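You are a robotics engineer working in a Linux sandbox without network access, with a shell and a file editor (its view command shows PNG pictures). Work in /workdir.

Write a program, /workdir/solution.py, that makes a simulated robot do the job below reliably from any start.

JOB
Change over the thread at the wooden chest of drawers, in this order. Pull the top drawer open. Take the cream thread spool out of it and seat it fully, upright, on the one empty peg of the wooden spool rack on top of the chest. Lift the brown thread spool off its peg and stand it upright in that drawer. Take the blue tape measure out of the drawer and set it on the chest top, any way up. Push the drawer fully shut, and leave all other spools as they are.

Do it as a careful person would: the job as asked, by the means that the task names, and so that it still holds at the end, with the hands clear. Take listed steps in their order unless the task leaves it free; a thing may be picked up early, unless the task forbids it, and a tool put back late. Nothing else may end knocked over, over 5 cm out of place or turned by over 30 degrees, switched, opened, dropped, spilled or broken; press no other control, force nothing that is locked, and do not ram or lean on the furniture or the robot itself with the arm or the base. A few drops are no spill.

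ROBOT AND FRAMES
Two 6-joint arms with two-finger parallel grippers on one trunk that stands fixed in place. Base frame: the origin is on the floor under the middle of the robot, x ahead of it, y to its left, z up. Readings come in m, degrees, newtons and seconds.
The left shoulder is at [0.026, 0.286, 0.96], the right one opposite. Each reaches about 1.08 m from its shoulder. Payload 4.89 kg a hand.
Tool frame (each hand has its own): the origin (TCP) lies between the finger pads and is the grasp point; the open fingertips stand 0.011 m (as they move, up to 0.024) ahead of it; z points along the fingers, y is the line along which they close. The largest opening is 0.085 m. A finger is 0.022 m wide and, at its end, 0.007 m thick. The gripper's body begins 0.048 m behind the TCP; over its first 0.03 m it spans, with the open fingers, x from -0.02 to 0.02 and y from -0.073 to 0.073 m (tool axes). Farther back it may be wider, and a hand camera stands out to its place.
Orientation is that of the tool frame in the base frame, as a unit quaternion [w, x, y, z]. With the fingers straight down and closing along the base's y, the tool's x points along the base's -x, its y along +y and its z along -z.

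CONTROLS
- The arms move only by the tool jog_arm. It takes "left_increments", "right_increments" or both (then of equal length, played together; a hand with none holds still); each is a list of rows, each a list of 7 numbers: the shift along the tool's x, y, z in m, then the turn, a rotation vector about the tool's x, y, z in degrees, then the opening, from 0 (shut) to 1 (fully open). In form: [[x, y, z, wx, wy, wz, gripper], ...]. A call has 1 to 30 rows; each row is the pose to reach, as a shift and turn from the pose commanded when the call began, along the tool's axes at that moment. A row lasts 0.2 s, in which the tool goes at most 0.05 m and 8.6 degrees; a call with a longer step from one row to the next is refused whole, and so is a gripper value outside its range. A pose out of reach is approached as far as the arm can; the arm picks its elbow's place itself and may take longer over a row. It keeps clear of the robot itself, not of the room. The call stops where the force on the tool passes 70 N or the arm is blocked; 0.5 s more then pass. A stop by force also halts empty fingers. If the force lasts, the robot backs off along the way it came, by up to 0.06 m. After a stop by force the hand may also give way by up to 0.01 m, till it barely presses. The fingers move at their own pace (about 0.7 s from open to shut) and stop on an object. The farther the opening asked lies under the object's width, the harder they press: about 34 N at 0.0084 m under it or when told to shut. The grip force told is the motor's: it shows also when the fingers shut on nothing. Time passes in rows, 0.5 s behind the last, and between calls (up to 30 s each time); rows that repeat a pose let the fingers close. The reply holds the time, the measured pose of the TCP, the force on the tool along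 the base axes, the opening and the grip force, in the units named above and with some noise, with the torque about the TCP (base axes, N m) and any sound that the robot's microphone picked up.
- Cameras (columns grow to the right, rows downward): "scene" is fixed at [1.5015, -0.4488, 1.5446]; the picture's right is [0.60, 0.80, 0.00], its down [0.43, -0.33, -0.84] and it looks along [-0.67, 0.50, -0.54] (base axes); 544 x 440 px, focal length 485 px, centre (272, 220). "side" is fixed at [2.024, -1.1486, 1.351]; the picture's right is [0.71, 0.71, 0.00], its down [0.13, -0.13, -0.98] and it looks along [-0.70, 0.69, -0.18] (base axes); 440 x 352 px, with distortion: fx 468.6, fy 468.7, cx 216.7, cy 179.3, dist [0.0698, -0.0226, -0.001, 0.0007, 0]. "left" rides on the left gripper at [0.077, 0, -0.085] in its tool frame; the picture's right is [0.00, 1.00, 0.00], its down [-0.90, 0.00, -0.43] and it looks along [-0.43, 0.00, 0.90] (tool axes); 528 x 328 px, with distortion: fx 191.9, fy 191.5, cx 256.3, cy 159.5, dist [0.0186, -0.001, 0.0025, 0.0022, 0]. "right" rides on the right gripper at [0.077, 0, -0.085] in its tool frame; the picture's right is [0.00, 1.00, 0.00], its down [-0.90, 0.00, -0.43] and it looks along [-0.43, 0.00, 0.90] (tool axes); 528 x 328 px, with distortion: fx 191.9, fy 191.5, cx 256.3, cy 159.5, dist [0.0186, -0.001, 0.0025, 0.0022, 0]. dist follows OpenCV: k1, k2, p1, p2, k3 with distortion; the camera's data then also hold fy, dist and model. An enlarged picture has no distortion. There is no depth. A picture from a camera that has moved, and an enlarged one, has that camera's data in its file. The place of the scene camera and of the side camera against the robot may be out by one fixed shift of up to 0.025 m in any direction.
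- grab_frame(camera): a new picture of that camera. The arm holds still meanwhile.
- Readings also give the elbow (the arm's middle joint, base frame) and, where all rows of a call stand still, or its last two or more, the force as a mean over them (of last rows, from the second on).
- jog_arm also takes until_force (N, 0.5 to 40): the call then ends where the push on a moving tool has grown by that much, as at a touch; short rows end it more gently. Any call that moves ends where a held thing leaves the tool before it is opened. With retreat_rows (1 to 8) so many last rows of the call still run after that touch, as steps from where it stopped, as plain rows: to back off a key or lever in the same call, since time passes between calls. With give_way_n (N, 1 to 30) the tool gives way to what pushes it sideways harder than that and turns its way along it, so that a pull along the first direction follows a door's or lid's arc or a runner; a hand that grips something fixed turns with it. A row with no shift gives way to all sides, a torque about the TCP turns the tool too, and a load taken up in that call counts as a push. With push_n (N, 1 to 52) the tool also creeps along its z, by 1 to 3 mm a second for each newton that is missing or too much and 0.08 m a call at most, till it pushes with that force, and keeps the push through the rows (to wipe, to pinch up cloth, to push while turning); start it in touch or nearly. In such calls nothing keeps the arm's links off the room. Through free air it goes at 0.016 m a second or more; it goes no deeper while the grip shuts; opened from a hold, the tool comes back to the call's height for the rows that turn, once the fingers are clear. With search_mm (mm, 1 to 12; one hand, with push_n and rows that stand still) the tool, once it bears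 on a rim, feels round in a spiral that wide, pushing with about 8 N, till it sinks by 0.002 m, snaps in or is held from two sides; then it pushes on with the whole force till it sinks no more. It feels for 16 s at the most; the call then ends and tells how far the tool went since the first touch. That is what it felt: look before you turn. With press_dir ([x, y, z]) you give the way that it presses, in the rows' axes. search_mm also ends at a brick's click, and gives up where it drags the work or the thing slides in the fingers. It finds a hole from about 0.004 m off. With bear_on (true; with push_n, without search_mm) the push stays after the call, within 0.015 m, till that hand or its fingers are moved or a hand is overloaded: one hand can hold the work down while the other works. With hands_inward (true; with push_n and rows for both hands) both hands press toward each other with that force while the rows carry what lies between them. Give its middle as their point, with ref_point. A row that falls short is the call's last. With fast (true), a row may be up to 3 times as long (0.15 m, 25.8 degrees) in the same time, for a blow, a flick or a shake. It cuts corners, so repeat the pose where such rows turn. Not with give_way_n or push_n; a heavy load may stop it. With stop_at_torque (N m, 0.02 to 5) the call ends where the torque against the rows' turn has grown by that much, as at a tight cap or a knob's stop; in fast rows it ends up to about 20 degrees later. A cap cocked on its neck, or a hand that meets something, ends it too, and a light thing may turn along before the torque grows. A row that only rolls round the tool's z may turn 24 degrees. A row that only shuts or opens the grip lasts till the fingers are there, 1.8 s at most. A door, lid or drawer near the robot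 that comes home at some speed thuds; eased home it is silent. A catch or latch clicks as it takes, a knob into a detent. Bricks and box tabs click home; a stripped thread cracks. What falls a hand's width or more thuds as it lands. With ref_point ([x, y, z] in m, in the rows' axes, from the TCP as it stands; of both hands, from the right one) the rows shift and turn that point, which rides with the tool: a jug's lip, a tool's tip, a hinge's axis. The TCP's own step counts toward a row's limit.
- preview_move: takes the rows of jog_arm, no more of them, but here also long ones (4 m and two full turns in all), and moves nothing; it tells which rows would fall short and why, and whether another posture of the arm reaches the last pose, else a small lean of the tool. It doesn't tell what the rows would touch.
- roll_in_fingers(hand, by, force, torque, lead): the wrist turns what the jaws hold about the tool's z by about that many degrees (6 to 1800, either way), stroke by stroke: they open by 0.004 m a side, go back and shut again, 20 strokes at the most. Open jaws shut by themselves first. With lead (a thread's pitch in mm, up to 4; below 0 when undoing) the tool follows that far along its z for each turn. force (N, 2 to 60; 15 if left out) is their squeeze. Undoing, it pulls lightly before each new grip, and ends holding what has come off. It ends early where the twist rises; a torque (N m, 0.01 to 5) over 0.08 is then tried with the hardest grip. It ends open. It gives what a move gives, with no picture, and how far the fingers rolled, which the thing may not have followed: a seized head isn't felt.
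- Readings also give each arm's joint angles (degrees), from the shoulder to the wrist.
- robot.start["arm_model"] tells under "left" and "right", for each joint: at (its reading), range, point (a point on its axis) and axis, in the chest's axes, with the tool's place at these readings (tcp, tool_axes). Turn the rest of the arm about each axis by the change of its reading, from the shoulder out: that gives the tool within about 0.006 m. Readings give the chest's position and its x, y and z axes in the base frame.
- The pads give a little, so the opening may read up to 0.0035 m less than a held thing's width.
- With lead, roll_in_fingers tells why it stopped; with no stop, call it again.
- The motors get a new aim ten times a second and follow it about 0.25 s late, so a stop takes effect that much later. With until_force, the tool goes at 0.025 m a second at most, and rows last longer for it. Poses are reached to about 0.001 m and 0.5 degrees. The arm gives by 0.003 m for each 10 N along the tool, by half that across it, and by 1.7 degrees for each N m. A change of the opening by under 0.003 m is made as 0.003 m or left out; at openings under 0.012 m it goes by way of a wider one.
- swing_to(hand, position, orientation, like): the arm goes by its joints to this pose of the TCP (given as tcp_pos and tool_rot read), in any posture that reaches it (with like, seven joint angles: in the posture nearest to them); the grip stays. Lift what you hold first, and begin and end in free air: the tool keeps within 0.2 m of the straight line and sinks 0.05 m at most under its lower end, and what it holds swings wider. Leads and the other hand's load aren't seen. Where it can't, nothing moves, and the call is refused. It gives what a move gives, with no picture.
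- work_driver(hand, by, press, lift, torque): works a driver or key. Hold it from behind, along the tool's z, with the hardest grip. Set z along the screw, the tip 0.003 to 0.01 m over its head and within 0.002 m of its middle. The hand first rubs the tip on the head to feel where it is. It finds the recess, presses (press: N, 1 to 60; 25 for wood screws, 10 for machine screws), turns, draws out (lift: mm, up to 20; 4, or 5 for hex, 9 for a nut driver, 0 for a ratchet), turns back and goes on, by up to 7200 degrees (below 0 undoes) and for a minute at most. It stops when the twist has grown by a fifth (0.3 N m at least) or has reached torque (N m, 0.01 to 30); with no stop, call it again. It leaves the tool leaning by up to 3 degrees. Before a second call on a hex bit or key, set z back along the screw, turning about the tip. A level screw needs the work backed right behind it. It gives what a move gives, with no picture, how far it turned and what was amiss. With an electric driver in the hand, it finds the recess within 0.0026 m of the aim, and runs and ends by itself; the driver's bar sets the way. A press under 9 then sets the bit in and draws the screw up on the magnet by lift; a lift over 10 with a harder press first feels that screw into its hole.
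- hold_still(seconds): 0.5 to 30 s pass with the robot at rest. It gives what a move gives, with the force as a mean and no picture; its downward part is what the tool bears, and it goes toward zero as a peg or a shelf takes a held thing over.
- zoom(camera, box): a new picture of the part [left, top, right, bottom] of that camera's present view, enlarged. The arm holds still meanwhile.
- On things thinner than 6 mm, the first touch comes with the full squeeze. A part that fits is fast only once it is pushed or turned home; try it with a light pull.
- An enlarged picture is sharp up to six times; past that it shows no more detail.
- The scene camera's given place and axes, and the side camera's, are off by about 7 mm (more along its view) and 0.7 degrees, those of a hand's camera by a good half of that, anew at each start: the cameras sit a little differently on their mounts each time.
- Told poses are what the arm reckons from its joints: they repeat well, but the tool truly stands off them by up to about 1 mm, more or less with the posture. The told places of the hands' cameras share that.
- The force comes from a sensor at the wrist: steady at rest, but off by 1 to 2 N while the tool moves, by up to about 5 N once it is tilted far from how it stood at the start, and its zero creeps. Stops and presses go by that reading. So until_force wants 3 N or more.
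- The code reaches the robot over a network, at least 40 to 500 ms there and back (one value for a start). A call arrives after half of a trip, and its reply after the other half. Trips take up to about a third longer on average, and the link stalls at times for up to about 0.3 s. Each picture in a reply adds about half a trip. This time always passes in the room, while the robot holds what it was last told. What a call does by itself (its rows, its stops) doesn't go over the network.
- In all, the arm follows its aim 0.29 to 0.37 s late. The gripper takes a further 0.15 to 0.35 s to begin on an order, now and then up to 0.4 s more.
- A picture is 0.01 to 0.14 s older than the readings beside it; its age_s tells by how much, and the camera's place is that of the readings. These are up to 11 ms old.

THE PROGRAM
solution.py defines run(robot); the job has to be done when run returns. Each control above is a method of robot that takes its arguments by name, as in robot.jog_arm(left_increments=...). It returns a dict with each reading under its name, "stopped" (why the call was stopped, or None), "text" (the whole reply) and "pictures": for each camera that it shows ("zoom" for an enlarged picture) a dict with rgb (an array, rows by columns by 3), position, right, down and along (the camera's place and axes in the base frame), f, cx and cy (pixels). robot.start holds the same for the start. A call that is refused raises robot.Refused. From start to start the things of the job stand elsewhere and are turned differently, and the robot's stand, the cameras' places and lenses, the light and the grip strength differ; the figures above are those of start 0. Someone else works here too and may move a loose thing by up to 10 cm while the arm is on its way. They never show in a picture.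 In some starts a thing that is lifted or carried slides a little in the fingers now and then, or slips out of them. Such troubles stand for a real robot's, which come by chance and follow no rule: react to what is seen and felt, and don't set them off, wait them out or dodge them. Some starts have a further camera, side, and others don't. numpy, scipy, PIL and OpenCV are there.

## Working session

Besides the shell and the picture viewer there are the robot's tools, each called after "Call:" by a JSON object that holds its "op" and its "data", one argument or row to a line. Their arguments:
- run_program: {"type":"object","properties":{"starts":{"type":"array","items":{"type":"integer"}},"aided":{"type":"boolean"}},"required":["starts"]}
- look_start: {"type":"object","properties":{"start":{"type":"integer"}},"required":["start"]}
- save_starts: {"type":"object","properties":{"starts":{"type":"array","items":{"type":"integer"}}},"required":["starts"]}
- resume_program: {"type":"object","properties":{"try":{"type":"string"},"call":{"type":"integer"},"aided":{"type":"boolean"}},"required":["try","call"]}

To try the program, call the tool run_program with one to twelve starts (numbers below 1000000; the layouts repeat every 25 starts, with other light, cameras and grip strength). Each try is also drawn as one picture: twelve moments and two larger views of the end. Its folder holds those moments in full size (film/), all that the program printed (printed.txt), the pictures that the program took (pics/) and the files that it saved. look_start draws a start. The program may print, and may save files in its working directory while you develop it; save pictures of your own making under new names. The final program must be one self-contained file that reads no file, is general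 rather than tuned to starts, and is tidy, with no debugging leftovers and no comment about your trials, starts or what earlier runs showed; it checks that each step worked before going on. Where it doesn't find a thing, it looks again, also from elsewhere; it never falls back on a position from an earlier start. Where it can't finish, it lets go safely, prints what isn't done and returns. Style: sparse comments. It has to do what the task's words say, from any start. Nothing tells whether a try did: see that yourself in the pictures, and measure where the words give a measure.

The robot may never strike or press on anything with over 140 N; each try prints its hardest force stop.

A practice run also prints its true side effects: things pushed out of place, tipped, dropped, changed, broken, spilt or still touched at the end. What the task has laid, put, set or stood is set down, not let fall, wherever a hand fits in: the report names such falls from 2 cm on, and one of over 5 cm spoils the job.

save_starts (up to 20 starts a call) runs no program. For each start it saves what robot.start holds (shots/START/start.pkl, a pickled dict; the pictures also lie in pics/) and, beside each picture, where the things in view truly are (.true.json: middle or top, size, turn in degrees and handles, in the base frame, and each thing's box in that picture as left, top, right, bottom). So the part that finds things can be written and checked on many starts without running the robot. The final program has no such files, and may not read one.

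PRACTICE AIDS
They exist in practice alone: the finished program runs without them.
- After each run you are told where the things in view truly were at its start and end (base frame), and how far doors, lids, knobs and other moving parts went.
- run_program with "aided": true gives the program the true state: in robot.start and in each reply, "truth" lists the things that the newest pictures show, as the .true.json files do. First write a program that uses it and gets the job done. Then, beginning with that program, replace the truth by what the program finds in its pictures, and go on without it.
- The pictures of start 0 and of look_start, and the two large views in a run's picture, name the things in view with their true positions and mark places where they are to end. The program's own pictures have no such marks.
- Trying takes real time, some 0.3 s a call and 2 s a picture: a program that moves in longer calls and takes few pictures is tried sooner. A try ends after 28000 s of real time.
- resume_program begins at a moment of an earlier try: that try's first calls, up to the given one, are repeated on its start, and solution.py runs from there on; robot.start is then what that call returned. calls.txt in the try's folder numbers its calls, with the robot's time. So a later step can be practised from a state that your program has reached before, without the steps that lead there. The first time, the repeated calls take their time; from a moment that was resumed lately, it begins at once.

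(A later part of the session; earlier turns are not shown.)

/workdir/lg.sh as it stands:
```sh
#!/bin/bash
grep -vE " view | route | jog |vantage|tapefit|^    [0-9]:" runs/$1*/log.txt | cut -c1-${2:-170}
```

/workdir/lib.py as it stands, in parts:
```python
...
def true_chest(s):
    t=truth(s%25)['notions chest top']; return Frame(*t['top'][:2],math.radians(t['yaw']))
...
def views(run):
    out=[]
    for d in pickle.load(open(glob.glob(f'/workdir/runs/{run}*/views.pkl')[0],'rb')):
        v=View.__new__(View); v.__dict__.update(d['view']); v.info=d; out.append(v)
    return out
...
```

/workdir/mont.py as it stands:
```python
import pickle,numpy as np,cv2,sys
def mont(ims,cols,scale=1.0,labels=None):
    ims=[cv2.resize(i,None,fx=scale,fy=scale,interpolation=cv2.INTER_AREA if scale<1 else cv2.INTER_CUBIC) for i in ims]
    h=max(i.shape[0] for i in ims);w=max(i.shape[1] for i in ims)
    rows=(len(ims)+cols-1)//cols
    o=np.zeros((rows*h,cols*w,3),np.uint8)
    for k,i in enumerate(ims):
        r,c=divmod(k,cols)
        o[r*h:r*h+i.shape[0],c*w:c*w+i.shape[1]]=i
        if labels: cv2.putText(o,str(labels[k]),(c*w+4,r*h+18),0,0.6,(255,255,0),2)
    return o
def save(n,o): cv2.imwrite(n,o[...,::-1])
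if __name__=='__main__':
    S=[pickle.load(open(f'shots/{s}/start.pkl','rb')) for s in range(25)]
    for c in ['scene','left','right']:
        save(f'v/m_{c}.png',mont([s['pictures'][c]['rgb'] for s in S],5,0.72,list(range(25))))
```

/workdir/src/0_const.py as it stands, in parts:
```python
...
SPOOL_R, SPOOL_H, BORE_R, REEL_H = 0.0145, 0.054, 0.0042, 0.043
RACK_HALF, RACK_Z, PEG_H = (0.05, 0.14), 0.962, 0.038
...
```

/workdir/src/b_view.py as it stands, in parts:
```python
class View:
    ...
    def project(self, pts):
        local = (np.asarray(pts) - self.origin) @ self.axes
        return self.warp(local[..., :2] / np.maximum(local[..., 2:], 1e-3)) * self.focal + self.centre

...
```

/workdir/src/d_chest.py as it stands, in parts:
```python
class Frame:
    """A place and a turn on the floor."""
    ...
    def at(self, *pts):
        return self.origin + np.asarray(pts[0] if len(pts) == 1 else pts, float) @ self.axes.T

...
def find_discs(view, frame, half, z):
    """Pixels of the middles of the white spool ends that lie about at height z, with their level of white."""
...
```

```bash
cd /workdir && cat src/f_arm.py src/z_debug.py lib.py
```

```text
class Link:
    """The robot with its latest readings."""

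    def __init__(self, robot):
        self.robot, self.readings = robot, dict(robot.start)

    def call(self, control, **arguments):
        try:
            reply = getattr(self.robot, control)(**arguments)
        except self.robot.Refused as refusal:
            raise Trouble(f"{control} was refused: {refusal}") from None
        self.readings.update(reply)
        return reply

    def picture(self, camera, box=None):
        if box is None:
            return View(self.call("grab_frame", camera=camera)["pictures"][camera])
        return View(self.call("zoom", camera=camera, box=box)["pictures"]["zoom"])


class Arm:
    def __init__(self, link, name):
        self.link, self.name, self.other = link, name, None
        self.kin = Kinematics(link.readings["arm_model"][name], np.array(link.readings["chest position"]))
        self.home = self.pos, self.rot
        hand = hand_balls(FULL_GAP)[FINGER_BALLS::3]
        links, radii = arm_balls(self.kin.solve(*self.home)[1], self.rot[None])
        self.parked = np.r_[self.pos + hand[:, :3] @ self.rot.T, links[0]], np.r_[hand[:, 3] + 0.015, radii]
        self.lens = View(link.readings["pictures"][name])
        self.mount = self.rot.T @ (self.lens.origin - self.pos), self.rot.T @ self.lens.axes
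        self.eye_error = None
        self.opening, self.load = FULL_GAP, NO_LOAD

    def read(self, key):
        return np.array(self.link.readings[f"{self.name}_{key}"], float)

    @property
    def pos(self):
        return self.read("tcp_pos")

    @property
    def rot(self):
        return Rotation.from_quat(np.roll(self.read("tool_rot"), -1)).as_matrix()

    @property
    def gap(self):
        return float(self.read("finger_gap"))

    @property
    def joints(self):
        return np.radians(self.read("joint angles"))[Kinematics.JOINTS]

    def clearance(self, pos, rot, solids, gap, load=NO_LOAD):
        """The room to spare in each pose, against the solids, the robot itself and the limits of the joints."""
        pos = np.atleast_2d(pos)
        rot = np.broadcast_to(rot, (len(pos), 3, 3))
        _, chain, margin = self.kin.solve(pos, rot)
        room = np.minimum((margin - 0.08) * 0.3, 0.05)
        ok = room > -0.02
        if ok.any():
            balls = np.r_[hand_balls(gap), load]
            hand = pos[ok, None] + balls[:, :3] @ np.swapaxes(rot[ok], 1, 2)
            links, radii = arm_balls(chain[ok], rot[ok])
            spare = np.clip(-balls[:, 2] * 0.05, 0, 0.008)
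            other, other_radii = self.other.parked
            room[ok] = np.min([
                room[ok],
                (solids.distance(hand) - balls[:, 3] - spare).min(1),
                (solids.distance(links[:, 2:]) - radii[2:] - 0.015).min(1),
                2 * (ball_gap(hand[:, FINGER_BALLS:], balls[FINGER_BALLS:, 3], links[:, :17], radii[:17]) - 0.028),
                ball_gap(np.concatenate([hand[:, ::7], links], 1), np.r_[balls[::7, 3], radii],
                         other[None], other_radii) - 0.05], 0)
        return room

    def effort(self, pos, rot):
        return np.linalg.norm((self.kin.solve(pos, rot)[0] - self.joints) * JOINT_WEIGHTS, axis=1)

    def jog(self, shifts, turns, **options):
        rows = [[*shift, *turn, self.opening / FULL_GAP] for shift, turn in zip(shifts.tolist(), turns.tolist())]
        stopped = self.link.call("jog_arm", **{f"{self.name}_increments": rows}, **options)["stopped"]
        dbg(" jog", self.name, len(rows), self.pos, self.read("contact_force"), self.gap, options, stopped)
        if stopped and not ("until_force" in options and "as was asked" in stopped):
            raise Trouble(f"the {self.name} arm was stopped: {stopped}")
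        return bool(stopped)

    def follow(self, pos, rot, step, **options):
        """Plays a path, easing in and out; tells whether a touch ended it."""
        turns = Rotation.from_matrix(rot)
        lengths = np.maximum(np.linalg.norm(np.diff(pos, axis=0), axis=1) / step,
                             (turns[:-1].inv() * turns[1:]).magnitude() / math.radians(7))
        along = np.r_[0, np.cumsum(lengths + 1e-6)]
        pieces = math.ceil(along[-1] / 23)
        count = math.ceil(along[-1] / pieces) + 2
        speed = np.minimum(np.minimum(np.arange(count) + 1, count - np.arange(count)), 3)
        for piece in range(pieces):
            marks = np.minimum((piece + np.cumsum(speed) / speed.sum()) / pieces * along[-1], along[-1])
            places = np.column_stack([np.interp(marks, along, axis) for axis in np.transpose(pos)])
            attitudes = Slerp(along, turns)(marks).as_matrix()
            if self.jog((places - self.pos) @ self.rot, np.degrees(rotv(self.rot.T @ attitudes)), **options):
                return True
            if np.linalg.norm(places[-1] - self.pos) > 0.02:
                raise Trouble(f"the {self.name} arm fell short of its way")
        return False

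    def line(self, pos, rot=None, step=0.02, **options):
        rot = self.rot if rot is None else rot
        return self.follow(np.array([self.pos, pos]), np.array([self.rot, rot]), step, **options)

    def fingers(self, gap):
        if abs(gap - self.opening) > 0.002:
            self.opening = min(gap, FULL_GAP)
            self.jog(np.zeros((1, 3)), np.zeros((1, 3)))

    def route(self, pos, rot, solids):
        """Poses along a clear way, found on a small roadmap in joint space."""
        gap = max(self.gap, self.opening)
        ends = np.array([self.joints, self.kin.solve(pos, rot)[0][0]])
        end_pos, end_rot = self.kin.forward(ends)
        end_room = self.clearance(end_pos, end_rot, solids, gap, self.load)

        def poses_and_spare(q):
            p, r = self.kin.forward(q)
            away = np.linalg.norm(p[:, None] - end_pos, axis=2)
            need = np.minimum((end_room - 0.003 + 0.1 * np.maximum(away - 0.03, 0)).min(1), 0.025)
            return p, r, self.clearance(p, r, solids, gap, self.load) - need

        def leg(a, b):
            return poses_and_spare(np.linspace(a, b, int(np.abs((b - a) * JOINT_WEIGHTS).sum() / 0.02) + 2))

        chance = np.random.default_rng(0)
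        lifts = [p + UP * rise + unit((self.kin.foot - p) * (1, 1, 0)) * back
                 for p in end_pos for rise in (0.05, 0.12, 0.22) for back in (0, 0.08)]
        lifted, _, margin = self.kin.solve(np.array(lifts), np.repeat(end_rot, 6, 0))
        known = np.r_[ends, lifted[margin > 0.1], [self.kin.q0]]
        mix = chance.dirichlet(np.full(len(known), 0.2), 80) @ known + chance.normal(0, 0.12, (80, 6)) / JOINT_WEIGHTS
        nodes = np.r_[known[2:], np.clip(mix, *self.kin.limits.T)]
        nodes = np.r_[ends, nodes[poses_and_spare(nodes)[2] > 0.005][:45]]
        cost = np.linalg.norm((nodes[:, None] - nodes) * JOINT_WEIGHTS, axis=2) + 0.1
        ways, queue = {}, [(0, 0, 0, 0)]
        while queue and 1 not in ways:
            _, spent, node, parent = heapq.heappop(queue)
            if node in ways:
                continue
            way = leg(nodes[parent], nodes[node])
            if node == 0 or way[2].min() >= 0:
                ways[node] = ways.get(parent, []) + [way[:2]] * (node > 0)
                for k in set(range(len(nodes))) - set(ways):
                    heapq.heappush(queue, (spent + cost[node, k] + cost[k, 1], spent + cost[node, k], k, node))
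        if 1 not in ways:
            raise Trouble(f"no clear way for the {self.name} arm")
        dbg(" route", self.name, len(ways[1]), end_room)
        return [np.concatenate(part) for part in zip(*ways[1])]

    def travel(self, pos, rot, solids):
        if np.linalg.norm(pos - self.pos) > 0.003 or np.linalg.norm(rotv(rot @ self.rot.T)) > 0.03:
            self.follow(*self.route(pos, rot, solids), 0.035 if len(self.load) else 0.045)
        if np.linalg.norm(pos - self.pos) > 0.004 or np.linalg.norm(rotv(rot @ self.rot.T)) > 0.02:
            self.line(pos, rot)

    def look(self, points=None):
        """A picture from the hand's camera, enlarged on these points, with the hand masked."""
        box = None
        if points is not None:
            lens = copy.copy(self.lens)
            lens.origin, lens.axes = self.pos + self.rot @ self.mount[0], self.rot @ self.mount[1]
            px = np.clip(lens.project(points), 0, lens.size)
            half = lens.size * np.clip(np.max(np.ptp(px, axis=0) / lens.size), 0.2, 1) / 2
            middle = np.clip((px.min(0) + px.max(0)) / 2, half, lens.size - half)
            box = np.r_[middle - half, middle + half].round().astype(int).tolist()
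        view = self.link.picture(self.name, box)
        if self.eye_error is not None:
            view = view.moved(self.eye_error[:3], self.eye_error[3:])
        balls = hand_balls(self.gap)[:-2]
        view.hide(self.pos + balls[:, :3] @ self.rot.T, balls[:, 3] + 0.003)
        dbg("view", view, self)
        return view


import pickle, time, traceback
np.set_printoptions(precision=4, suppress=True, linewidth=220)
_LOG = open("log.txt", "w"); _VIEWS = []; _JOB = [None]; _T0 = time.time()
def _fmt(a):
    if isinstance(a, Frame): return f"F({a.origin[0]:.4f},{a.origin[1]:.4f},{math.degrees(a.yaw):.2f})"
    if isinstance(a, Thing): return f"T({a.foot},h{a.size[2]:.4f}" + (f",yaw{math.degrees(a.yaw):.1f}" if a.yaw is not None else "") + (f",c{np.round(a.colour,2)}" if a.colour is not None else "") + ")"
    if isinstance(a, dict) and a and isinstance(next(iter(a.values())), Thing): return "".join(f"\n    {k}: {_fmt(v)}" for k, v in a.items())
    if isinstance(a, list) and a and isinstance(a[0], Thing): return "".join(f"\n    {_fmt(v)}" for v in a)
    return str(a)
def dbg(*a):
    if a[0] == "snap":
        if SNAP:
            arm = a[1]; arm.look(halo(arm.pos, 0.04))
        return
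    if a[0] == "view":
        view, arm = a[1:]
        _VIEWS.append(dict(view={k: v for k, v in view.__dict__.items()}, arm=arm.name, pos=arm.pos, rot=arm.rot, gap=arm.gap, truth=arm.link.readings.get("truth"), eye=arm.eye_error))
        a = (" view", len(_VIEWS) - 1, round(view.focal[0]))
    r = _JOB[0].link.readings if _JOB[0] else {}
    print(f"[{_N[0]} {r.get('clock', 0):.0f} {time.time() - _T0:.0f}]", *map(_fmt, a), file=_LOG, flush=True)
_N = [0]
_init, _call, _run = Job.__init__, Link.call, run
def _new_init(self, robot):
    _init(self, robot); _JOB[0] = self
def _new_call(self, control, **k):
    _N[0] += 1
    return _call(self, control, **k)
Job.__init__, Link.call = _new_init, _new_call
def run(robot):
    try:
        _run(robot)
    except Exception:
        print(traceback.format_exc()[-900:]); print(traceback.format_exc(), file=_LOG, flush=True)
    finally:
        pickle.dump(_VIEWS, open("views.pkl", "wb"))
import glob,pickle,json,time
for _f in ('0_const','a_kin','b_view','c_world','d_chest','e_things','f_arm','g_job'):
    try: _s=open(f'/workdir/src/{_f}.py').read()
    except FileNotFoundError: continue
    exec(compile(_s,_f,'exec'))
def dbg(*a): pass
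from mont import mont,save
np.set_printoptions(precision=4,suppress=True,linewidth=200)
def truth(s):
    T={}
    for f in glob.glob(f'/workdir/shots/{s}/pics/*.true.json'):
        for t in json.load(open(f))['things']: T[t['name']]=t
    return T
def true_chest(s):
    t=truth(s%25)['notions chest top']; return Frame(*t['top'][:2],math.radians(t['yaw']))
def start(s): return pickle.load(open(f'/workdir/shots/{s}/start.pkl','rb'))
STARTS=sorted(int(d.split('/')[-1]) for d in glob.glob('/workdir/shots/*'))
def wrap(a): return (a+math.pi)%(2*math.pi)-math.pi

def views(run):
    out=[]
    for d in pickle.load(open(glob.glob(f'/workdir/runs/{run}*/views.pkl')[0],'rb')):
        v=View.__new__(View); v.__dict__.update(d['view']); v.info=d; out.append(v)
    return out
class Stub:
    def __init__(s,st): s.start=st
def fake_job(s,out=0.0):
    j=Job(Stub(start(s))); j.chest=true_chest(s); j.rack=Frame(*j.chest.at(-.25,-.085,0)[:2],j.chest.yaw)
    j.racked={k:Thing(j.peg(k)) for k in range(1,10)}; j.out=out; j.active=j.arms[0]
    return j
```

```bash
cd /workdir && cat src/g_job.py
```

```text
def attitudes(headings, leans):
    return np.array([tool_axes(heading, math.radians(lean)) for heading in headings for lean in leans])


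def merit(room):
    """Rises with the room to spare, steeply where there is little."""
    return np.where(room > 0.001, -0.04 / (np.abs(room) + 0.001), -np.inf)


def spread(spots, bonus, base):
    """A few of the best spots, well apart, those near the arm's base first."""
    kept = []
    for i in np.argsort(8 * np.linalg.norm(spots - base, axis=1) - bonus):
        if len(kept) < 14 and all(np.linalg.norm(spots[i] - spots[k]) > 0.05 for k in kept):
            kept.append(i)
    if not kept:
        raise Trouble("there is no free place for it")
    return spots[kept], bonus[kept]


def halo(point, radius):
    return point + radius * np.array(list(itertools.product((-1, 1), repeat=3)))


class Job:
    def __init__(self, robot):
        self.link = Link(robot)
        self.arms = left, right = [Arm(self.link, name) for name in ("left", "right")]
        left.other, right.other = right, left
        self.chest = self.rack = None
        self.out = 0.0
        self.racked, self.loose, self.top_views, self.tape = {}, [], [], None
        self.active = self.held = self.way_back = None

    def solids(self, skip=None, out=None):
        out, solids = self.out if out is None else out, Solids()

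        def block(*spans):
            low, high = np.sort(spans).T
            solids.box(self.chest.at((low + high) / 2), (high - low) / 2, self.chest.yaw)

        (half_u, half_v), both = TOP_HALF, np.array([-1, 1])
        solids.box(*BEAM)
        solids.post(np.zeros(3), 0.05, 2.0)
        block(both * half_u, both * half_v, (TOP_Z - 0.024, TOP_Z if self.rack else TOP_Z + 0.17))
        block(both * half_u, (FRONT_V, half_v), (0, TOP_Z - 0.024))
        # The room: a wall behind, low furniture ahead, and tall things on and beside the end away from the rack.
        block(both * 3, (half_v + 0.035, 1), (0, 3))
        block(both * 3, (-3, -0.72), (0, 0.8))
        if self.rack:
            far = -np.sign(self.chest.local(self.rack.origin)[0])
            block((far * 0.1, far * half_u), (-0.1, half_v), (TOP_Z, TOP_Z + 0.16))
            block((far * 0.48, far * 2), (-half_v, half_v), (0, 1.33))
            solids.box(self.rack.at(0, 0, TOP_Z), (*RACK_HALF, RACK_Z - TOP_Z), self.rack.yaw)
            for peg in set(range(len(PEGS))) - set(self.racked):
                solids.post(self.peg(peg), 0.003, PEG_H)
        block(both * 0.383, (FRONT_V - out, INSIDE_V[0] - out), (0.735, TOP_Z - 0.024))
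        block(both * INSIDE_U, (FRONT_V - out, FRONT_V), (0.735, FLOOR_Z))
        for side in both:
            block((side * INSIDE_U, side * (INSIDE_U + 0.014)), (FRONT_V - out, FRONT_V), (0.735, RIM_Z))
            if skip != "knobs":
                solids.post(self.knob(side, out) - UP * KNOB_WIDTH / 2, KNOB_WIDTH / 2, KNOB_WIDTH)
        for thing in [*self.racked.values(), *self.loose]:
            if thing is not skip and skip != "knobs":
                thing.add_to(solids)
        for spool in self.racked.values() if skip == "knobs" else ():
            spool.add_to(solids)
        return solids

    def peg(self, index):
        return self.rack.at(PEGS[index] + UP * RACK_Z)

    def knob(self, side, out):
        return self.chest.at(side * KNOB_U, KNOB_V - out, KNOB_Z)

    def opening(self):
        """The middle and half size of the part of the drawer that is out in the open."""
        front, back = INSIDE_V[0] - self.out, -TOP_HALF[1]
        middle = self.chest.at(0, (front + back) / 2, 0)
        return Frame(*middle[:2], self.chest.yaw), np.array([INSIDE_U, (back - front) / 2])

    def nearest_arm(self, point):
        return min(self.arms, key=lambda arm: np.linalg.norm((arm.kin.foot - point)[:2]))

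    def use(self, arm):
        if self.active not in (None, arm):
            self.active.travel(*self.active.home, self.solids())
        self.active = arm

    def vantage(self, arm, eyes, points, earlier=()):
        """Takes the hand's camera to the place that shows most of these points and differs from the earlier views."""
        self.use(arm)
        rot = np.tile(attitudes(self.chest.yaw + np.radians(np.arange(0, 360, 22.5)), (5, 20, 35, 50, 65)),
                      (len(eyes), 1, 1))
        eyes = np.repeat(eyes, len(rot) // len(eyes), 0)
        pos, axes = eyes - rot @ arm.mount[0], rot @ arm.mount[1]
        local = (points - eyes[:, None]) @ axes
        x, y, depth = np.moveaxis(local, -1, 0)
        score = 8 * ((np.abs(x) < 1.25 * depth) & (y > -0.75 * depth) & (y < 0.18 * depth)).mean(1)
        score -= 0.6 * arm.effort(pos, rot)
        if earlier:
            score += np.min([2 * np.minimum(np.linalg.norm(eyes - view.origin, axis=1) / 0.2, 1)
                             + np.minimum(np.linalg.norm(rotv(axes @ view.axes.T), axis=1), 1) for view in earlier], 0)
        solids = self.solids()
        keep = np.argsort(-score - 100 * (arm.kin.solve(pos, rot)[2] > 0.15))[:300]
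        score = score[keep] + 0.5 * merit(arm.clearance(pos[keep], rot[keep], solids, FULL_GAP, arm.load) - 0.01)
        if not np.isfinite(score.max()):
            raise Trouble("no place to look from")
        best = keep[score.argmax()]
        dbg("vantage", arm.name, self.chest.local(eyes[best]), score.max())
        if self.held is None:
            arm.fingers(FULL_GAP)
        arm.travel(pos[best], rot[best], solids)

    def eyes_over(self, frame, half, heights):
        return np.concatenate([plane_grid(frame, half, z, min(half) / 1.2).reshape(-1, 3) for z in heights])

    def find_chest(self):
        """Finds the chest roughly with the fixed camera, then exactly with a hand's."""
        self.rack = None
        view = self.link.picture("scene")
        places = search_chest(view)
        rack = find_rack(view, places[0][1], TOP_HALF + 0.3)

        def bears_rack(chest):
            return (rack is not None and np.all(np.abs(chest.local(rack.origin)[:2]) < TOP_HALF)
                    and abs(math.sin(rack.yaw - chest.yaw)) < 0.12)

        self.chest = max(places, key=lambda place: place[0] * (1.3 if bears_rack(place[1]) else 1))[1]
        arm = self.nearest_arm(rack.origin if rack else self.chest.origin)
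        dbg("rough", self.chest, rack)
        top, views = plane_grid(self.chest, TOP_HALF, TOP_Z, 0.1).reshape(-1, 3), []
        eyes = self.eyes_over(Frame(*self.chest.at(0, -0.2, 0)[:2], self.chest.yaw), (0.55, 0.2), [TOP_Z + 0.5])
        while self.rack is None:
            if len(views) == 3:
                raise Trouble("the spool rack was not found")
            self.vantage(arm, eyes, top, views)
            views.append(arm.look())
            self.chest = search_chest(views[-1], self.chest)[0][1]
            self.rack = find_rack(views[-1], self.chest, TOP_HALF)
        dbg("overview", self.chest, self.rack)
        self.racked = {peg: Thing(self.peg(peg)) for peg in range(len(PEGS))}
        uncorrected = arm.eye_error is None
        closer = self.survey_rack(arm)
        if uncorrected:
            views = [view.moved(arm.eye_error[:3], arm.eye_error[3:]) for view in views]
        self.top_views = views + closer
        self.chest, agreeing = fit_chest(self.chest, self.top_views, 0.024)
        dbg("chest", self.chest, agreeing)
        if min(agreeing) < 12:
            raise Trouble("the chest's top was not made out")

    def survey_rack(self, arm, keep=False):
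        """Looks at the rack from several sides, which also tells how the hand's camera sits on its mount."""
        views, known = [], self.rack
        while len(views) < (3 if arm.eye_error is None else 2):
            eyes = self.eyes_over(self.rack, (0.25, 0.25), [RACK_Z + 0.3])
            self.vantage(arm, eyes, self.rack.at(PEGS * 1.7 + UP * RACK_Z), views)
            views.append(arm.look())
            rack = find_rack(views[-1], self.rack, np.add(RACK_HALF, 0.13))
            if rack is None:
                raise Trouble("the spool rack was not made out")
            self.rack = rack
        if arm.eye_error is None:
            error, left = calibrate(views, self.rack)
            dbg("calibrated", arm.name, error, left)
            if left > 0.001:
                raise Trouble("the views of the rack disagree")
            arm.eye_error = error
            views = [view.moved(error[:3], error[3:]) for view in views]
        if keep:
            self.rack = known
            return views
        z = RACK_Z + SPOOL_H
        tops = np.concatenate([v.hit(find_discs(v, self.rack, np.add(RACK_HALF, 0.02), z), UP * z) for v in views])
        self.rack, pegs = settle_rack(self.rack, tops)
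        middles = {peg: np.median(tops[pegs == peg], 0) for peg in set(pegs.tolist()) - {-1}}
        self.racked = {peg: Thing(top - UP * SPOOL_H, colour=side_colour(views, top)) for peg, top in middles.items()}
        dbg("rack", self.rack, self.racked)
        return views

    def survey_drawer(self):
        frame, half = self.opening()
        arm = self.active if self.held else self.nearest_arm(frame.origin)
        if arm.eye_error is None:
            self.survey_rack(arm, keep=True)
        floor, views, tiles = plane_grid(frame, half - 0.02, FLOOR_Z, 0.05).reshape(-1, 3), [], []
        for _ in range(2):
            self.vantage(arm, self.eyes_over(frame, half - 0.03, [FLOOR_Z + 0.36, FLOOR_Z + 0.44]), floor, views)
            views.append(arm.look())
            for side in (-1, 1):
                tiles.append(arm.look(floor[side * frame.local(floor)[:, 0] > -0.06] + UP * SPOOL_H))
        spools, self.tape = find_spools(tiles, frame, half, FLOOR_Z), find_tape(tiles, frame, half, FLOOR_Z)
        self.loose = [thing for thing in self.loose if thing.foot[2] > RIM_Z] + spools + [self.tape] * bool(self.tape)
        dbg("drawer", self.loose)
        return spools

    def slide_drawer(self, goal):
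        """Takes a knob and draws or pushes the drawer till it is out by so much."""
        stations = np.linspace(self.out, goal, 4)
        scenes = [self.solids("knobs", out) for out in stations]
        aims = list(itertools.product((0, -10, 10), (55, 62, 70, 78)))
        rot = np.array([tool_axes(self.chest.yaw + math.radians(90 + a), math.radians(lean)) for a, lean in aims])
        inward, options = self.chest.axes[:, 1], []
        for arm, side in itertools.product(self.arms, (-1, 1)):
            rooms = [arm.clearance(self.knob(side, out) - inward * 0.007 - back * rot[:, :, 2], rot, solids, 0.06)
                     + 0.01 * (back == 0) for out, solids in zip(stations, scenes) for back in (0, 0.08)]
            score = merit(np.min(rooms, 0) - 0.004) - 0.1 * np.abs(aims)[:, 0] - 0.3 * (arm is not self.active)
            options.append((score.max(), arm, side, rot[score.argmax()]))
        score, arm, side, rot = max(options, key=lambda option: option[0])
        dbg("knob", [o[0] for o in options], arm.name, side, aims[int(np.argmin(np.abs(rot - rot).sum()))])
        if not np.isfinite(score):
            raise Trouble("no knob is in reach")
        self.use(arm)
        grasp = self.knob(side, self.out) - inward * 0.007
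        arm.fingers(0.06)
        arm.travel(grasp - 0.08 * rot[:, 2], rot, self.solids())
        offset = knob_offset(arm.look(), self.chest, self.knob(side, self.out))
        dbg("knob offset", offset)
        if offset is None or abs(offset) > 0.012:
            raise Trouble("the knob is not where it should be")
        self.way_back = arm.pos
        if arm.line(grasp, rot, until_force=8):
            raise Trouble("the hand met something on its way to the knob")
        arm.fingers(KNOB_WIDTH - 0.012)
        if abs(arm.gap - KNOB_WIDTH) > 0.005:
            raise Trouble("the knob was missed")
        shut = arm.pos + inward * self.out
        try:
            if goal > 0:
                arm.line(shut - inward * (goal + 0.003), rot, step=0.006, until_force=30, give_way_n=10)
            else:
                stuck = self.out > 0.012 and arm.line(shut - inward * 0.008, rot, step=0.006, until_force=30, give_way_n=10)
                home = not stuck and arm.line(shut + inward * 0.012, rot, step=0.001, until_force=15)
        finally:
            self.out, self.loose = max(dot(shut - arm.pos, inward), 0), []
            self.way_back = arm.pos - 0.08 * rot[:, 2]
        dbg("slid", dot(shut - arm.pos, inward))
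        kept = abs(arm.gap - KNOB_WIDTH) < 0.006
        self.let_go(0.06)
        if not kept or abs(self.out - goal) > (0.02 if goal > 0 else 0.004) or (goal == 0 and not home):
            raise Trouble("the drawer did not go all the way")

    def let_go(self, gap):
        arm = self.active
        arm.fingers(gap)
        self.held, arm.load = None, NO_LOAD
        self.back_off()

    def back_off(self):
        way_back, self.way_back = self.way_back, None
        if way_back is not None:
            self.active.line(way_back, step=0.015)

    def column(self, arm, grip, feet, rot, solids):
        """The merit of each straight way down to where the thing stands on these feet."""
        pos, rise, gap = grip.tcp(feet, rot), rise_over(feet[0]), grip.width + spare_gap(grip.thing)
        room = np.where(arm.kin.solve(pos + UP * rise, rot)[2] > 0.08, 1.0, -1.0)
        for share, load in ((0, NO_LOAD), (1, grip.balls), (0.6, NO_LOAD), (0.3, NO_LOAD), (0.1, NO_LOAD)):
            ok = room > 0.001
            if ok.any():
                room[ok] = np.minimum(room[ok], arm.clearance(pos[ok] + UP * rise * share, rot[ok], solids, gap, load))
        return merit(room) - 0.7 * arm.effort(pos, rot)

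    def best_place(self, arm, grip, spots, bonus, solids):
        """The merit, the spot and the attitude of the best way to set a thing down."""
        spots, bonus = spread(np.array(spots), np.array(bonus), arm.kin.foot)
        headings = self.chest.yaw + np.radians(np.arange(0, 360, 5 if len(spots) == 1 else 15))
        rot = np.tile(attitudes(headings, [grip.lean]), (len(spots), 1, 1))
        feet = np.repeat(spots, len(headings), 0)
        score = self.column(arm, grip, feet, rot, solids) + np.repeat(bonus, len(headings))
        return score.max(), feet[score.argmax()], rot[score.argmax()]

    def plan(self, thing, spots, bonus):
        """The arm, the grip and the heading that suit both the thing and one of the spots."""
        solids, headings, picks, plans = self.solids(thing), thing.headings(), [], []
        for arm, lean, (rank, way) in itertools.product(self.arms, LEANS, enumerate(thing.grips())):
            grip, feet = Grip(thing, lean, *way), np.tile(thing.foot, (len(headings), 1))
            score = self.column(arm, grip, feet, attitudes(headings, [lean]), solids)
            score -= 0.04 * abs(lean - 12) + 1.5 * rank + 1.5 * (arm.eye_error is None)
            picks.append((score.max(), arm, grip, headings[score.argmax()]))
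        for score, arm, grip, heading in sorted(picks, key=lambda pick: -pick[0]):
            if np.isfinite(score) and len(plans) < (40 if len(spots) == 1 else 4):
                place = self.best_place(arm, grip, spots, bonus, solids)[0]
                plans += [(score + place, arm, grip, heading)] if np.isfinite(place) else []
        if not plans:
            raise Trouble("it is out of the hands' reach")
        score, arm, grip, heading = max(plans, key=lambda plan: plan[0])
        dbg("plan", arm.name, grip.lean, grip.foot, math.degrees(heading - self.chest.yaw) % 360, score)
        return arm, grip, heading

    def pick(self, thing, spots, bonus, look_again):
        arm, grip, heading = self.plan(thing, spots, bonus)
        if arm.eye_error is None:
            self.survey_rack(arm, keep=True)
        self.use(arm)
        rot, rise = tool_axes(heading, math.radians(grip.lean)), UP * rise_over(thing.foot)
        arm.fingers(grip.width + spare_gap(thing))
        arm.travel(grip.tcp(thing.foot, rot) + rise, rot, self.solids())
        now = look_again(arm, thing)
        dbg("again", thing, now)
        if now is None or np.linalg.norm(now.top - thing.top) > 0.006:
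            raise Trouble("it is no longer where it was")
        if now.yaw is not None:
            turn = (now.yaw - heading + math.pi / 2) % math.pi - math.pi / 2
            if abs(turn) > 0.25:
                raise Trouble("it has been turned")
            rot = rotm(UP * turn) @ rot
        pos = grip.tcp(now.foot, rot)
        self.way_back = pos + rise
        arm.line(pos + UP * (now.top[2] - pos[2] + 0.036), rot)
        if arm.line(pos, rot, step=0.005, until_force=4):
            raise Trouble("the hand met something on its way down")
        grip.foot = grip.foot + (rot.T @ (pos - arm.pos)) * (1, 0, 1)
        arm.fingers(grip.width - 0.011)
        dbg("gripped", arm.gap, arm.read("contact_force"), arm.pos - pos)
        if abs(arm.gap - grip.width) > 0.006:
            raise Trouble("the fingers missed it")
        self.held, arm.load = grip, grip.balls
        self.loose = [other for other in self.loose if other is not thing]
        self.racked = {peg: other for peg, other in self.racked.items() if other is not thing}
        dbg("snap", arm)
        self.back_off()
        self.check_hold()

    def holding(self):
        return self.held is not None and abs(self.active.gap - self.held.width) < 0.007

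    def check_hold(self):
        if not self.holding():
            raise Trouble("it slipped out of the fingers")

    def bring(self, spots, bonus):
        """Carries the held thing over the best of the spots, and tells which that is."""
        arm, solids = self.active, self.solids()
        score, spot, rot = self.best_place(arm, self.held, spots, bonus, solids)
        if not np.isfinite(score):
            raise Trouble("there is no place for it in reach")
        dbg("bring", self.chest.local(spot), score)
        arm.travel(self.held.tcp(spot, rot) + UP * rise_over(spot), rot, solids)
        self.check_hold()
        self.way_back = arm.pos
        return spot, rot

    def lower(self, spot, rot, stages):
        """Goes down by stages, ever more gently, till the held thing bears; tells how far above the spot that was."""
        arm, pos = self.active, self.held.tcp(spot, rot)
        arm.line(pos + UP * stages[0], rot)
        for height in (*stages[1:], -0.01):
            if arm.line(pos + UP * height, rot, step=0.003, until_force=4):
                break
        self.check_hold()
        dbg("lowered", arm.pos - pos, arm.read("contact_force"))
        return arm.pos[2] - pos[2]

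    def set_down(self, spots, bonus):
        thing = self.held.thing
        spot, rot = self.bring(spots, bonus)
        dbg("snap", self.active)
        if not -0.008 < self.lower(spot, rot, [0.025]) < 0.018:
            raise Trouble("it did not come to rest where it should")
        self.let_go(thing.size[1] + spare_gap(thing))
        placed = Thing(spot, thing.size, None if thing.yaw is None else math.atan2(-rot[0, 1], rot[1, 1]))
        self.loose.append(placed)
        return placed

    def spool_again(self, arm, spool):
        view = arm.look(halo(spool.top, 0.035))
        top = spool.foot[2] + SPOOL_H
        tops = view.hit(find_discs(view, Frame(*spool.foot[:2], 0), (0.03, 0.03), top), UP * top)
        return Thing(tops[0] - UP * SPOOL_H) if len(tops) == 1 else None

    def tape_again(self, arm, tape):
        view = arm.look(halo((tape.foot + tape.top) / 2, 0.055))
        return find_tape([view], Frame(*tape.foot[:2], 0), np.full(2, 0.08), tape.foot[2])

    def free_floor(self):
        """Free spots on the drawer's floor, and a bonus for the room round each."""
        frame, half = self.opening()
        spots, others = plane_grid(frame, np.maximum(half - 0.045, 0), FLOOR_Z, 0.02).reshape(-1, 3), Solids()
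        for thing in self.loose:
            thing.add_to(others)
        room = others.distance(spots + UP * 0.02, 0.07)
        return spots[room > 0.038], 60 * room[room > 0.038]

    def bare_top(self):
        """Spots of bare wood on the chest's top, and a bonus for the room round each."""
        spots, room = bare_spots(self.top_views, self.chest)
        room = np.minimum(room, self.solids().distance(spots + UP * 0.04) + 0.02)
        return spots[room > 0.036], 150 * np.minimum(room[room > 0.036], 0.055)

    def open_drawer(self):
        self.slide_drawer(TRAVEL - 0.006)

    def seat_cream(self):
        empty = sorted(set(range(len(PEGS))) - set(self.racked))
        if len(empty) != 1:
            self.survey_rack(self.active)
            raise Trouble("the rack does not show one empty peg")
        if self.held is None:
            spools = [spool for spool in self.survey_drawer() if unlike(spool.colour, CREAM) < 0.35]
            if not spools:
                raise Trouble("the cream spool was not found")
            cream = min(spools, key=lambda spool: unlike(spool.colour, CREAM) + 30 * abs(spool.size[2] - SPOOL_H))
            cream.size[2] = SPOOL_H
            self.pick(cream, [self.peg(empty[0])], [0], self.spool_again)
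        arm = self.active
        _, rot = self.bring([self.peg(empty[0])], [0])
        view, z = arm.look(), RACK_Z + SPOOL_H
        tops = view.hit(find_discs(view, self.rack, RACK_HALF, z), UP * z)
        rack, pegs = settle_rack(self.rack, tops)
        dbg("rack again", self.rack, rack, pegs)
        if np.sum(pegs >= 0) < 3:
            self.back_off()
            self.survey_rack(arm)
            raise Trouble("the rack has been moved")
        self.rack = rack
        dbg("snap", arm)
        if self.lower(self.peg(empty[0]), rot, [PEG_H + 0.014, PEG_H + 0.006]) > 0.015:
            raise Trouble("the spool did not go down the peg")
        self.let_go(2 * SPOOL_R + SPARE_GAP)
        self.racked[empty[0]] = Thing(self.peg(empty[0]))
        now = self.spool_again(arm, self.racked[empty[0]])
        dbg("seated", self.racked[empty[0]], now)
        if now is None or np.linalg.norm(now.foot - self.peg(empty[0])) > 0.005:
            raise Trouble("the spool is not on its peg")

    def stow_brown(self):
        if self.held is None:
            brown = min(self.racked.values(), key=lambda spool: unlike(spool.colour, BROWN))
            if unlike(brown.colour, BROWN) > 0.4:
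                self.survey_rack(self.active)
                raise Trouble("the brown spool was not found")
            self.pick(brown, *self.free_floor(), self.spool_again)
        placed = self.set_down(*self.free_floor())
        now = self.spool_again(self.active, placed)
        dbg("stowed", placed, now)
        if now is None or np.linalg.norm(now.foot - placed.foot) > 0.012:
            raise Trouble("the spool does not stand in the drawer")

    def lay_out_tape(self):
        if self.held is None:
            if self.tape is None:
                self.survey_drawer()
            tape, self.tape = self.tape, None
            if tape is None:
                raise Trouble("the tape measure was not found")
            self.pick(tape, *self.bare_top(), self.tape_again)
        placed = self.set_down(*self.bare_top())
        now = self.tape_again(self.active, placed)
        dbg("laid", placed, now)

    def shut_drawer(self):
        self.slide_drawer(0.0)

    def recover(self):
        """Brings the hand back into free air after a trouble."""
        if self.holding():
            self.back_off()
        elif self.active:
            self.let_go(max(self.active.opening, self.active.gap + SPARE_GAP * (self.way_back is not None and self.active.gap > self.active.opening + 0.003)))

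    def attempt(self, step, tries=5):
        for _ in range(tries):
            try:
                step()
                return True
            except Trouble as trouble:
                print(f"{step.__name__}: {trouble}")
                dbg("TROUBLE", trouble)
            try:
                self.recover()
            except Trouble as trouble:
                print(f"{step.__name__}: {trouble}")
        return False

    def stand_clear(self):
        if self.held is not None:
            self.set_down(*self.bare_top())
        self.use(None)


def rise_over(foot):
    return 0.125 if foot[2] < RIM_Z else 0.066


def spare_gap(thing):
    return SPARE_GAP if thing.yaw is None else 1.6 * SPARE_GAP


def run(robot):
    job = Job(robot)
    steps = [(job.find_chest, "find the chest"), (job.open_drawer, "open the top drawer"),
             (job.seat_cream, "seat the cream spool"), (job.stow_brown, "stand the brown spool in the drawer"),
             (job.lay_out_tape, "set the tape measure on the top"), (job.shut_drawer, "shut the drawer")]
    while steps and job.attempt(steps[0][0]):
        steps.pop(0)
    if not job.attempt(job.stand_clear, 3):
        steps.append((None, "take the hands clear"))
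    print("Not done: " + "; ".join(words for _, words in steps) if steps else "Done.")
```

```bash
cd /workdir && ls runs && ./lg.sh 011_start4 150; echo ------; ./lg.sh 011_start18 150
```

```text
003_start24
004_start0
004_start1
004_start24
005_start16
006_start24
006_start3
007_start2
009_start3
010_start0
010_start1
010_start5
011_start1
011_start18
011_start2
011_start4
011_start5
011_start8
[1 0 10] rough F(0.8691,-0.0045,225.00) F(0.9846,0.2387,224.88)
[3 10 21] overview F(0.8426,0.0043,225.00) F(0.9593,0.2429,225.20)
[9 20 39] calibrated left [-0.0027 -0.0031 -0.0028  0.0002  0.0061 -0.0011] 0.00012669765375504795
[9 20 40] rack F(0.9260,0.2776,225.10) 
[9 20 40] chest F(0.8452,0.0042,224.94) [121, 213]
[9 20 41] knob [np.float64(-5.220681634594303), np.float64(-inf), np.float64(-inf), np.float64(-inf)] left -1 (0, 55)
[12 28 50] knob offset -0.00040797940797937364
[17 51 95] slid 0.3396237236446726
[24 66 120] rack F(0.9629,0.2408,225.09) 
[24 66 120] TROUBLE the rack does not show one empty peg
[33 78 139] drawer 
    T([0.5425 0.3759 0.769 ],h0.0550,c[0.63 0.57 0.45])
    T([0.5672 0.2822 0.769 ],h0.0440,c[0.62 0.52 0.25])
    T([0.4968 0.2115 0.769 ],h0.0441,c[0.25 0.36 0.36])
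    T([0.4264 0.1409 0.769 ],h0.0443,c[0.58 0.36 0.42])
    T([0.7057 0.422  0.769 ],h0.0485,c[0.66 0.38 0.23])
    T([0.7704 0.4475 0.769 ],h0.0670,yaw166.4)
[33 78 147] plan left 35 [-0.027   0.      0.0505] 285.0619405384276 -9.292415595995227
[36 92 162] again T([0.5425 0.3759 0.769 ],h0.0540,c[0.63 0.57 0.45]) T([0.5418 0.3759 0.769 ],h0.0540)
[39 99 169] gripped 0.0288 [ 0.4 -0.8  0.2] [-0.0003  0.0001  0.0003]
[41 102 176] bring [-0.2731 -0.1885  0.962 ] -5.1833014124227645
[43 108 187] rack again F(0.9629,0.2408,225.09) F(0.9616,0.2406,225.47) [0 1 2 7 3 8 4 9]
[47 116 201] lowered [-0.0002  0.0005 -0.0003] [0.6 2.3 0.8]
[50 120 208] seated T([0.9036 0.3299 0.962 ],h0.0540) None
[50 120 208] TROUBLE the spool is not on its peg
[56 136 231] rack F(0.9621,0.2406,225.06) 
[56 136 231] TROUBLE the rack does not show one empty peg
[59 141 239] rack F(0.9628,0.2410,225.09) 
[59 141 239] TROUBLE the rack does not show one empty peg
[62 146 247] rack F(0.9626,0.2408,225.06) 
[62 146 247] TROUBLE the rack does not show one empty peg
------
[1 0 8] rough F(0.9454,0.2689,0.00) F(0.6903,0.1786,-0.09)
[8 27 43] overview F(0.8958,0.2947,1.00) F(0.6504,0.2073,-0.31)
[15 43 67] calibrated left [-0.0017  0.0009  0.007   0.0002 -0.0022 -0.0023] 7.570307282700193e-05
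[15 43 68] rack F(0.6499,0.2093,-0.06) 
[15 43 68] chest F(0.9001,0.2936,0.04) [114, 317]
[15 43 68] knob [np.float64(-inf), np.float64(-inf), np.float64(-2.8947477137081514), np.float64(-inf)] right -1 (0, 55)
[20 59 87] knob offset 0.001751928020565589
[25 82 131] slid 0.3401999953503192
[34 98 157] calibrated right [-0.002   0.0005  0.005  -0.0014 -0.0014  0.0011] 0.00013337752432941445
[42 104 172] drawer 
    T([ 0.5794 -0.1588  0.769 ],h0.0532,c[0.99 0.93 0.77])
    T([ 0.6997 -0.0996  0.769 ],h0.0420,c[0.62 0.4  0.28])
    T([ 0.9001 -0.0994  0.769 ],h0.0421,c[0.57 0.49 0.23])
    T([ 1.0003 -0.0991  0.769 ],h0.0421,c[0.17 0.33 0.34])
    T([ 1.1006 -0.099   0.769 ],h0.0420,c[0.51 0.34 0.4 ])
    T([ 0.7982 -0.0976  0.769 ],h0.0485,c[0.31 0.25 0.37])
    T([ 0.6112 -0.0386  0.769 ],h0.0670,yaw40.7)
[42 104 181] plan right 15 [-0.0122  0.      0.0574] 194.9638351273433 -10.930650924663878
[45 122 199] again T([ 0.5794 -0.1588  0.769 ],h0.0540,c[0.99 0.93 0.77]) T([ 0.5793 -0.1597  0.769 ],h0.0540)
[48 128 207] gripped 0.0289 [-0.4  0.1  0.6] [ 0.0003 -0.0004  0.0005]
[50 131 214] bring [-0.2734 -0.1881  0.962 ] -4.403788913230653
[52 135 220] rack again F(0.6499,0.2093,-0.06) F(0.6495,0.2106,0.07) [1 6 2 7 3 8 4 9]
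[56 143 236] lowered [-0.0002 -0.0005  0.0004] [-0.6  0.3  1.2]
[59 146 243] seated T([0.6266 0.1066 0.962 ],h0.0540) T([0.6264 0.1067 0.962 ],h0.0540)
[59 146 248] plan left 10 [-0.0071  0.      0.0454] 209.9638351273433 -6.348546633886101
[63 159 263] again T([0.6732 0.3133 0.962 ],h0.0540,c[0.28 0.18 0.12]) T([0.6727 0.3131 0.962 ],h0.0540)
[66 165 271] gripped 0.0279 [0.8 0.5 0.1] [-0.0003  0.0003 -0.    ]
[68 168 278] bring [-0.3    -0.4361  0.769 ] -0.7887718389948173
[69 171 285] TROUBLE the left arm was stopped: stopped in row 13 (left hand): the held thing left the tool; the commanded pose is now the measured one
[69 171 292] plan right 0 [0.    0.    0.046] 139.96383512734326 -3.103773283362806
[72 185 311] again T([0.6729 0.1052 0.962 ],h0.0540,c[0.55 0.38 0.17]) T([0.6725 0.1071 0.962 ],h0.0540)
[75 192 322] gripped 0.0292 [-0.4 -0.3  1. ] [ 0.0002  0.0001 -0.0003]
[77 194 330] bring [-0.06   -0.3161  0.769 ] 2.220078423930668
[81 203 349] lowered [-0.0003  0.0001  0.0004] [-0.3  0.1  1.5]
[84 208 357] stowed T([ 0.8403 -0.0226  0.769 ],h0.0540) T([ 0.8397 -0.022   0.769 ],h0.0540)
[84 208 359] plan right 20 [-0.0174  0.      0.0579] 220.68478986580138 2.61044686497691
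[87 214 369] again T([ 0.6112 -0.0386  0.769 ],h0.0670,yaw40.7) T([ 0.6113 -0.0393  0.769 ],h0.0670,yaw40.6)
[90 222 379] gripped 0.032 [-0.1  0.5  1.3] [0.0001 0.0003 0.0001]
[92 225 386] bring [-0.15  -0.165  0.95 ] 6.574903096532891
[96 235 405] lowered [0.0003 0.     0.0068] [-0.6  0.1 -1. ]
[99 239 410] laid T([0.7502 0.1285 0.95  ],h0.0670,yaw-180.0) T([0.7523 0.1289 0.95  ],h0.0670,yaw0.6)
[99 239 410] knob [np.float64(-inf), np.float64(-inf), np.float64(-2.5947477137081516), np.float64(-inf)] right -1 (0, 55)
[103 252 427] knob offset -0.0002706666666666322
[109 280 480] slid -0.008000061525972007
[111 285 487] TROUBLE the drawer did not go all the way
[111 285 488] knob [np.float64(-inf), np.float64(-inf), np.float64(-2.4915211121634595), np.float64(-inf)] right -1 (0, 55)
[113 287 491] knob offset -0.00017073170731703866
[116 296 504] slid -0.00699993548596428
[118 301 512] TROUBLE the drawer did not go all the way
[118 301 512] knob [np.float64(-inf), np.float64(-inf), np.float64(-2.4915211121634595), np.float64(-inf)] right -1 (0, 55)
[120 303 516] knob offset -8.695652173909581e-05
[123 311 529] slid -0.0029999362827812866
```

```bash
cd /workdir && cat mont.py && grep -A11 "rack F" runs/011_start4/log.txt | head -60 | cut -c1-120; cat > t14.py <<'E'
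from lib import *
vs=views('011_start4')
print(len(vs))
ims=[]
ch=true_chest(4); rack=Frame(*ch.at(-.25,-.085,0)[:2],ch.yaw)
for i in (1,2,3,5,6):
    v=vs[i]; im=v.rgb.copy()
    px=find_discs(v,rack,np.add(RACK_HALF,.06),RACK_Z+SPOOL_H)
    im=cv2.resize(im,None,fx=2,fy=2,interpolation=cv2.INTER_CUBIC)
    for p in px: cv2.circle(im,(int(p[0]*2+.5),int(p[1]*2+.5)),3,(255,0,0),-1)
    c=v.project(rack.at(0,0,1.0))*2
    x0=int(np.clip(c[0]-260,0,im.shape[1]-520)); y0=int(np.clip(c[1]-200,0,im.shape[0]-400))
    ims.append(im[y0:y0+400,x0:x0+520]); print(i,len(px),v.rgb.max(),v.focal)
ims.append(ims[-1]*0)
save(np.vstack([np.hstack(ims[:3]),np.hstack(ims[3:6])]))
E
python3 t14.py
```

```text
import pickle,numpy as np,cv2,sys
def mont(ims,cols,scale=1.0,labels=None):
    ims=[cv2.resize(i,None,fx=scale,fy=scale,interpolation=cv2.INTER_AREA if scale<1 else cv2.INTER_CUBIC) for i in ims]
    h=max(i.shape[0] for i in ims);w=max(i.shape[1] for i in ims)
    rows=(len(ims)+cols-1)//cols
    o=np.zeros((rows*h,cols*w,3),np.uint8)
    for k,i in enumerate(ims):
        r,c=divmod(k,cols)
        o[r*h:r*h+i.shape[0],c*w:c*w+i.shape[1]]=i
        if labels: cv2.putText(o,str(labels[k]),(c*w+4,r*h+18),0,0.6,(255,255,0),2)
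    return o
def save(n,o): cv2.imwrite(n,o[...,::-1])
if __name__=='__main__':
    S=[pickle.load(open(f'shots/{s}/start.pkl','rb')) for s in range(25)]
    for c in ['scene','left','right']:
        save(f'v/m_{c}.png',mont([s['pictures'][c]['rgb'] for s in S],5,0.72,list(range(25))))
[9 20 40] rack F(0.9260,0.2776,225.10) 
    2: T([0.9421 0.2938 0.962 ],h0.0540,c[0.37 0.13 0.16])
    3: T([0.9789 0.2572 0.962 ],h0.0540,c[0.13 0.12 0.1 ])
    4: T([1.0159 0.2205 0.962 ],h0.0540,c[0.21 0.28 0.2 ])
    6: T([0.873  0.2979 0.962 ],h0.0540,c[0.61 0.43 0.18])
    7: T([0.9098 0.2612 0.962 ],h0.0540,c[0.68 0.64 0.61])
    8: T([0.9466 0.2246 0.962 ],h0.0540,c[0.15 0.17 0.28])
    9: T([0.9835 0.1877 0.962 ],h0.0540,c[0.57 0.38 0.4 ])
[9 20 40] chest F(0.8452,0.0042,224.94) [121, 213]
[9 20 41] knob [np.float64(-5.220681634594303), np.float64(-inf), np.float64(-inf), np.float64(-inf)] left -1 (0, 55)
[10 24 45]  jog left 1 [0.9509 0.5487 1.1483] [ 0.6  1.7 -0.9] 0.0605 {} None
[10 24 45]  route left 1 [0.05   0.0434]
--
[24 66 120] rack F(0.9629,0.2408,225.09) 
    1: T([0.9421 0.2939 0.962 ],h0.0540,c[0.35 0.13 0.14])
    2: T([0.9791 0.2569 0.962 ],h0.0540,c[0.14 0.13 0.11])
    3: T([1.0158 0.2204 0.962 ],h0.0540,c[0.19 0.27 0.18])
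    4: T([1.0529 0.1837 0.962 ],h0.0540,c[0.38 0.36 0.36])
    5: T([0.873 0.298 0.962],h0.0540,c[0.61 0.43 0.19])
    6: T([0.9099 0.2612 0.962 ],h0.0540,c[0.69 0.65 0.61])
    7: T([0.9467 0.2244 0.962 ],h0.0540,c[0.16 0.19 0.28])
    8: T([0.9834 0.1877 0.962 ],h0.0540,c[0.59 0.39 0.42])
    9: T([1.0201 0.1512 0.962 ],h0.0540,c[0.28 0.18 0.11])
[24 66 120] TROUBLE the rack does not show one empty peg
[24 66 120] vantage left [-0.1007 -0.2751  1.209 ] 6.989242895448296
--
[56 136 231] rack F(0.9621,0.2406,225.06) 
    0: T([0.9048 0.3309 0.962 ],h0.0540,c[0.74 0.66 0.52])
    1: T([0.9416 0.2935 0.962 ],h0.0540,c[0.3  0.12 0.13])
    2: T([0.9783 0.2567 0.962 ],h0.0540,c[0.12 0.11 0.09])
    3: T([1.0151 0.2202 0.962 ],h0.0540,c[0.19 0.26 0.18])
    4: T([1.0521 0.1835 0.962 ],h0.0540,c[0.37 0.36 0.36])
    5: T([0.8722 0.2976 0.962 ],h0.0540,c[0.61 0.43 0.18])
    6: T([0.9092 0.2609 0.962 ],h0.0540,c[0.63 0.59 0.56])
    7: T([0.9459 0.2242 0.962 ],h0.0540,c[0.15 0.18 0.28])
    8: T([0.9828 0.1874 0.962 ],h0.0540,c[0.55 0.37 0.39])
    9: T([1.0195 0.1509 0.962 ],h0.0540,c[0.28 0.19 0.14])
[56 136 231] TROUBLE the rack does not show one empty peg
--
[59 141 239] rack F(0.9628,0.2410,225.09) 
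    0: T([0.9054 0.3313 0.962 ],h0.0540,c[0.65 0.58 0.46])
    1: T([0.9422 0.2939 0.962 ],h0.0540,c[0.3  0.11 0.13])
    2: T([0.979  0.2572 0.962 ],h0.0540,c[0.13 0.12 0.1 ])
    3: T([1.0158 0.2206 0.962 ],h0.0540,c[0.19 0.27 0.18])
    4: T([1.0529 0.1838 0.962 ],h0.0540,c[0.38 0.36 0.36])
    5: T([0.8728 0.2981 0.962 ],h0.0540,c[0.6  0.42 0.18])
    6: T([0.9098 0.2614 0.962 ],h0.0540,c[0.64 0.61 0.57])
    7: T([0.9465 0.2247 0.962 ],h0.0540,c[0.15 0.18 0.29])
    8: T([0.9835 0.1878 0.962 ],h0.0540,c[0.6  0.39 0.42])
    9: T([1.0203 0.1512 0.962 ],h0.0540,c[0.3  0.21 0.15])
[59 141 239] TROUBLE the rack does not show one empty peg
--
[62 146 247] rack F(0.9626,0.2408,225.06) 
    0: T([0.9053 0.3311 0.962 ],h0.0540,c[0.64 0.58 0.46])
    1: T([0.9419 0.2937 0.962 ],h0.0540,c[0.3  0.12 0.13])
    2: T([0.9787 0.2571 0.962 ],h0.0540,c[0.12 0.1  0.08])
    3: T([1.0156 0.2203 0.962 ],h0.0540,c[0.19 0.26 0.18])
    4: T([1.0524 0.1838 0.962 ],h0.0540,c[0.37 0.35 0.36])
    5: T([0.8726 0.298  0.962 ],h0.0540,c[0.6  0.42 0.18])
    6: T([0.9096 0.2612 0.962 ],h0.0540,c[0.67 0.64 0.6 ])
24
1 9 250 [191.9 191.5]
2 9 255 [191.9 191.5]
3 7 255 [191.9 191.5]
5 9 226 [191.9 191.5]
6 9 234 [191.9 191.5]Traceback (most recent call last):
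  File "/workdir/t14.py", line 15, in <module>
    save(np.vstack([np.hstack(ims[:3]),np.hstack(ims[3:6])]))
    ~~~~^^^^^^^^^^^^^^^^^^^^^^^^^^^^^^^^^^^^^^^^^^^^^^^^^^^^^
TypeError: save() missing 1 required positional argument: 'o'
```

```bash
cd /workdir && sed -i 's/^save(np/save("v\/a.png",np/' t14.py && python3 t14.py
```

```text
24
1 9 250 [191.9 191.5]
2 9 255 [191.9 191.5]
3 7 255 [191.9 191.5]
5 9 226 [191.9 191.5]
6 9 234 [191.9 191.5]
```

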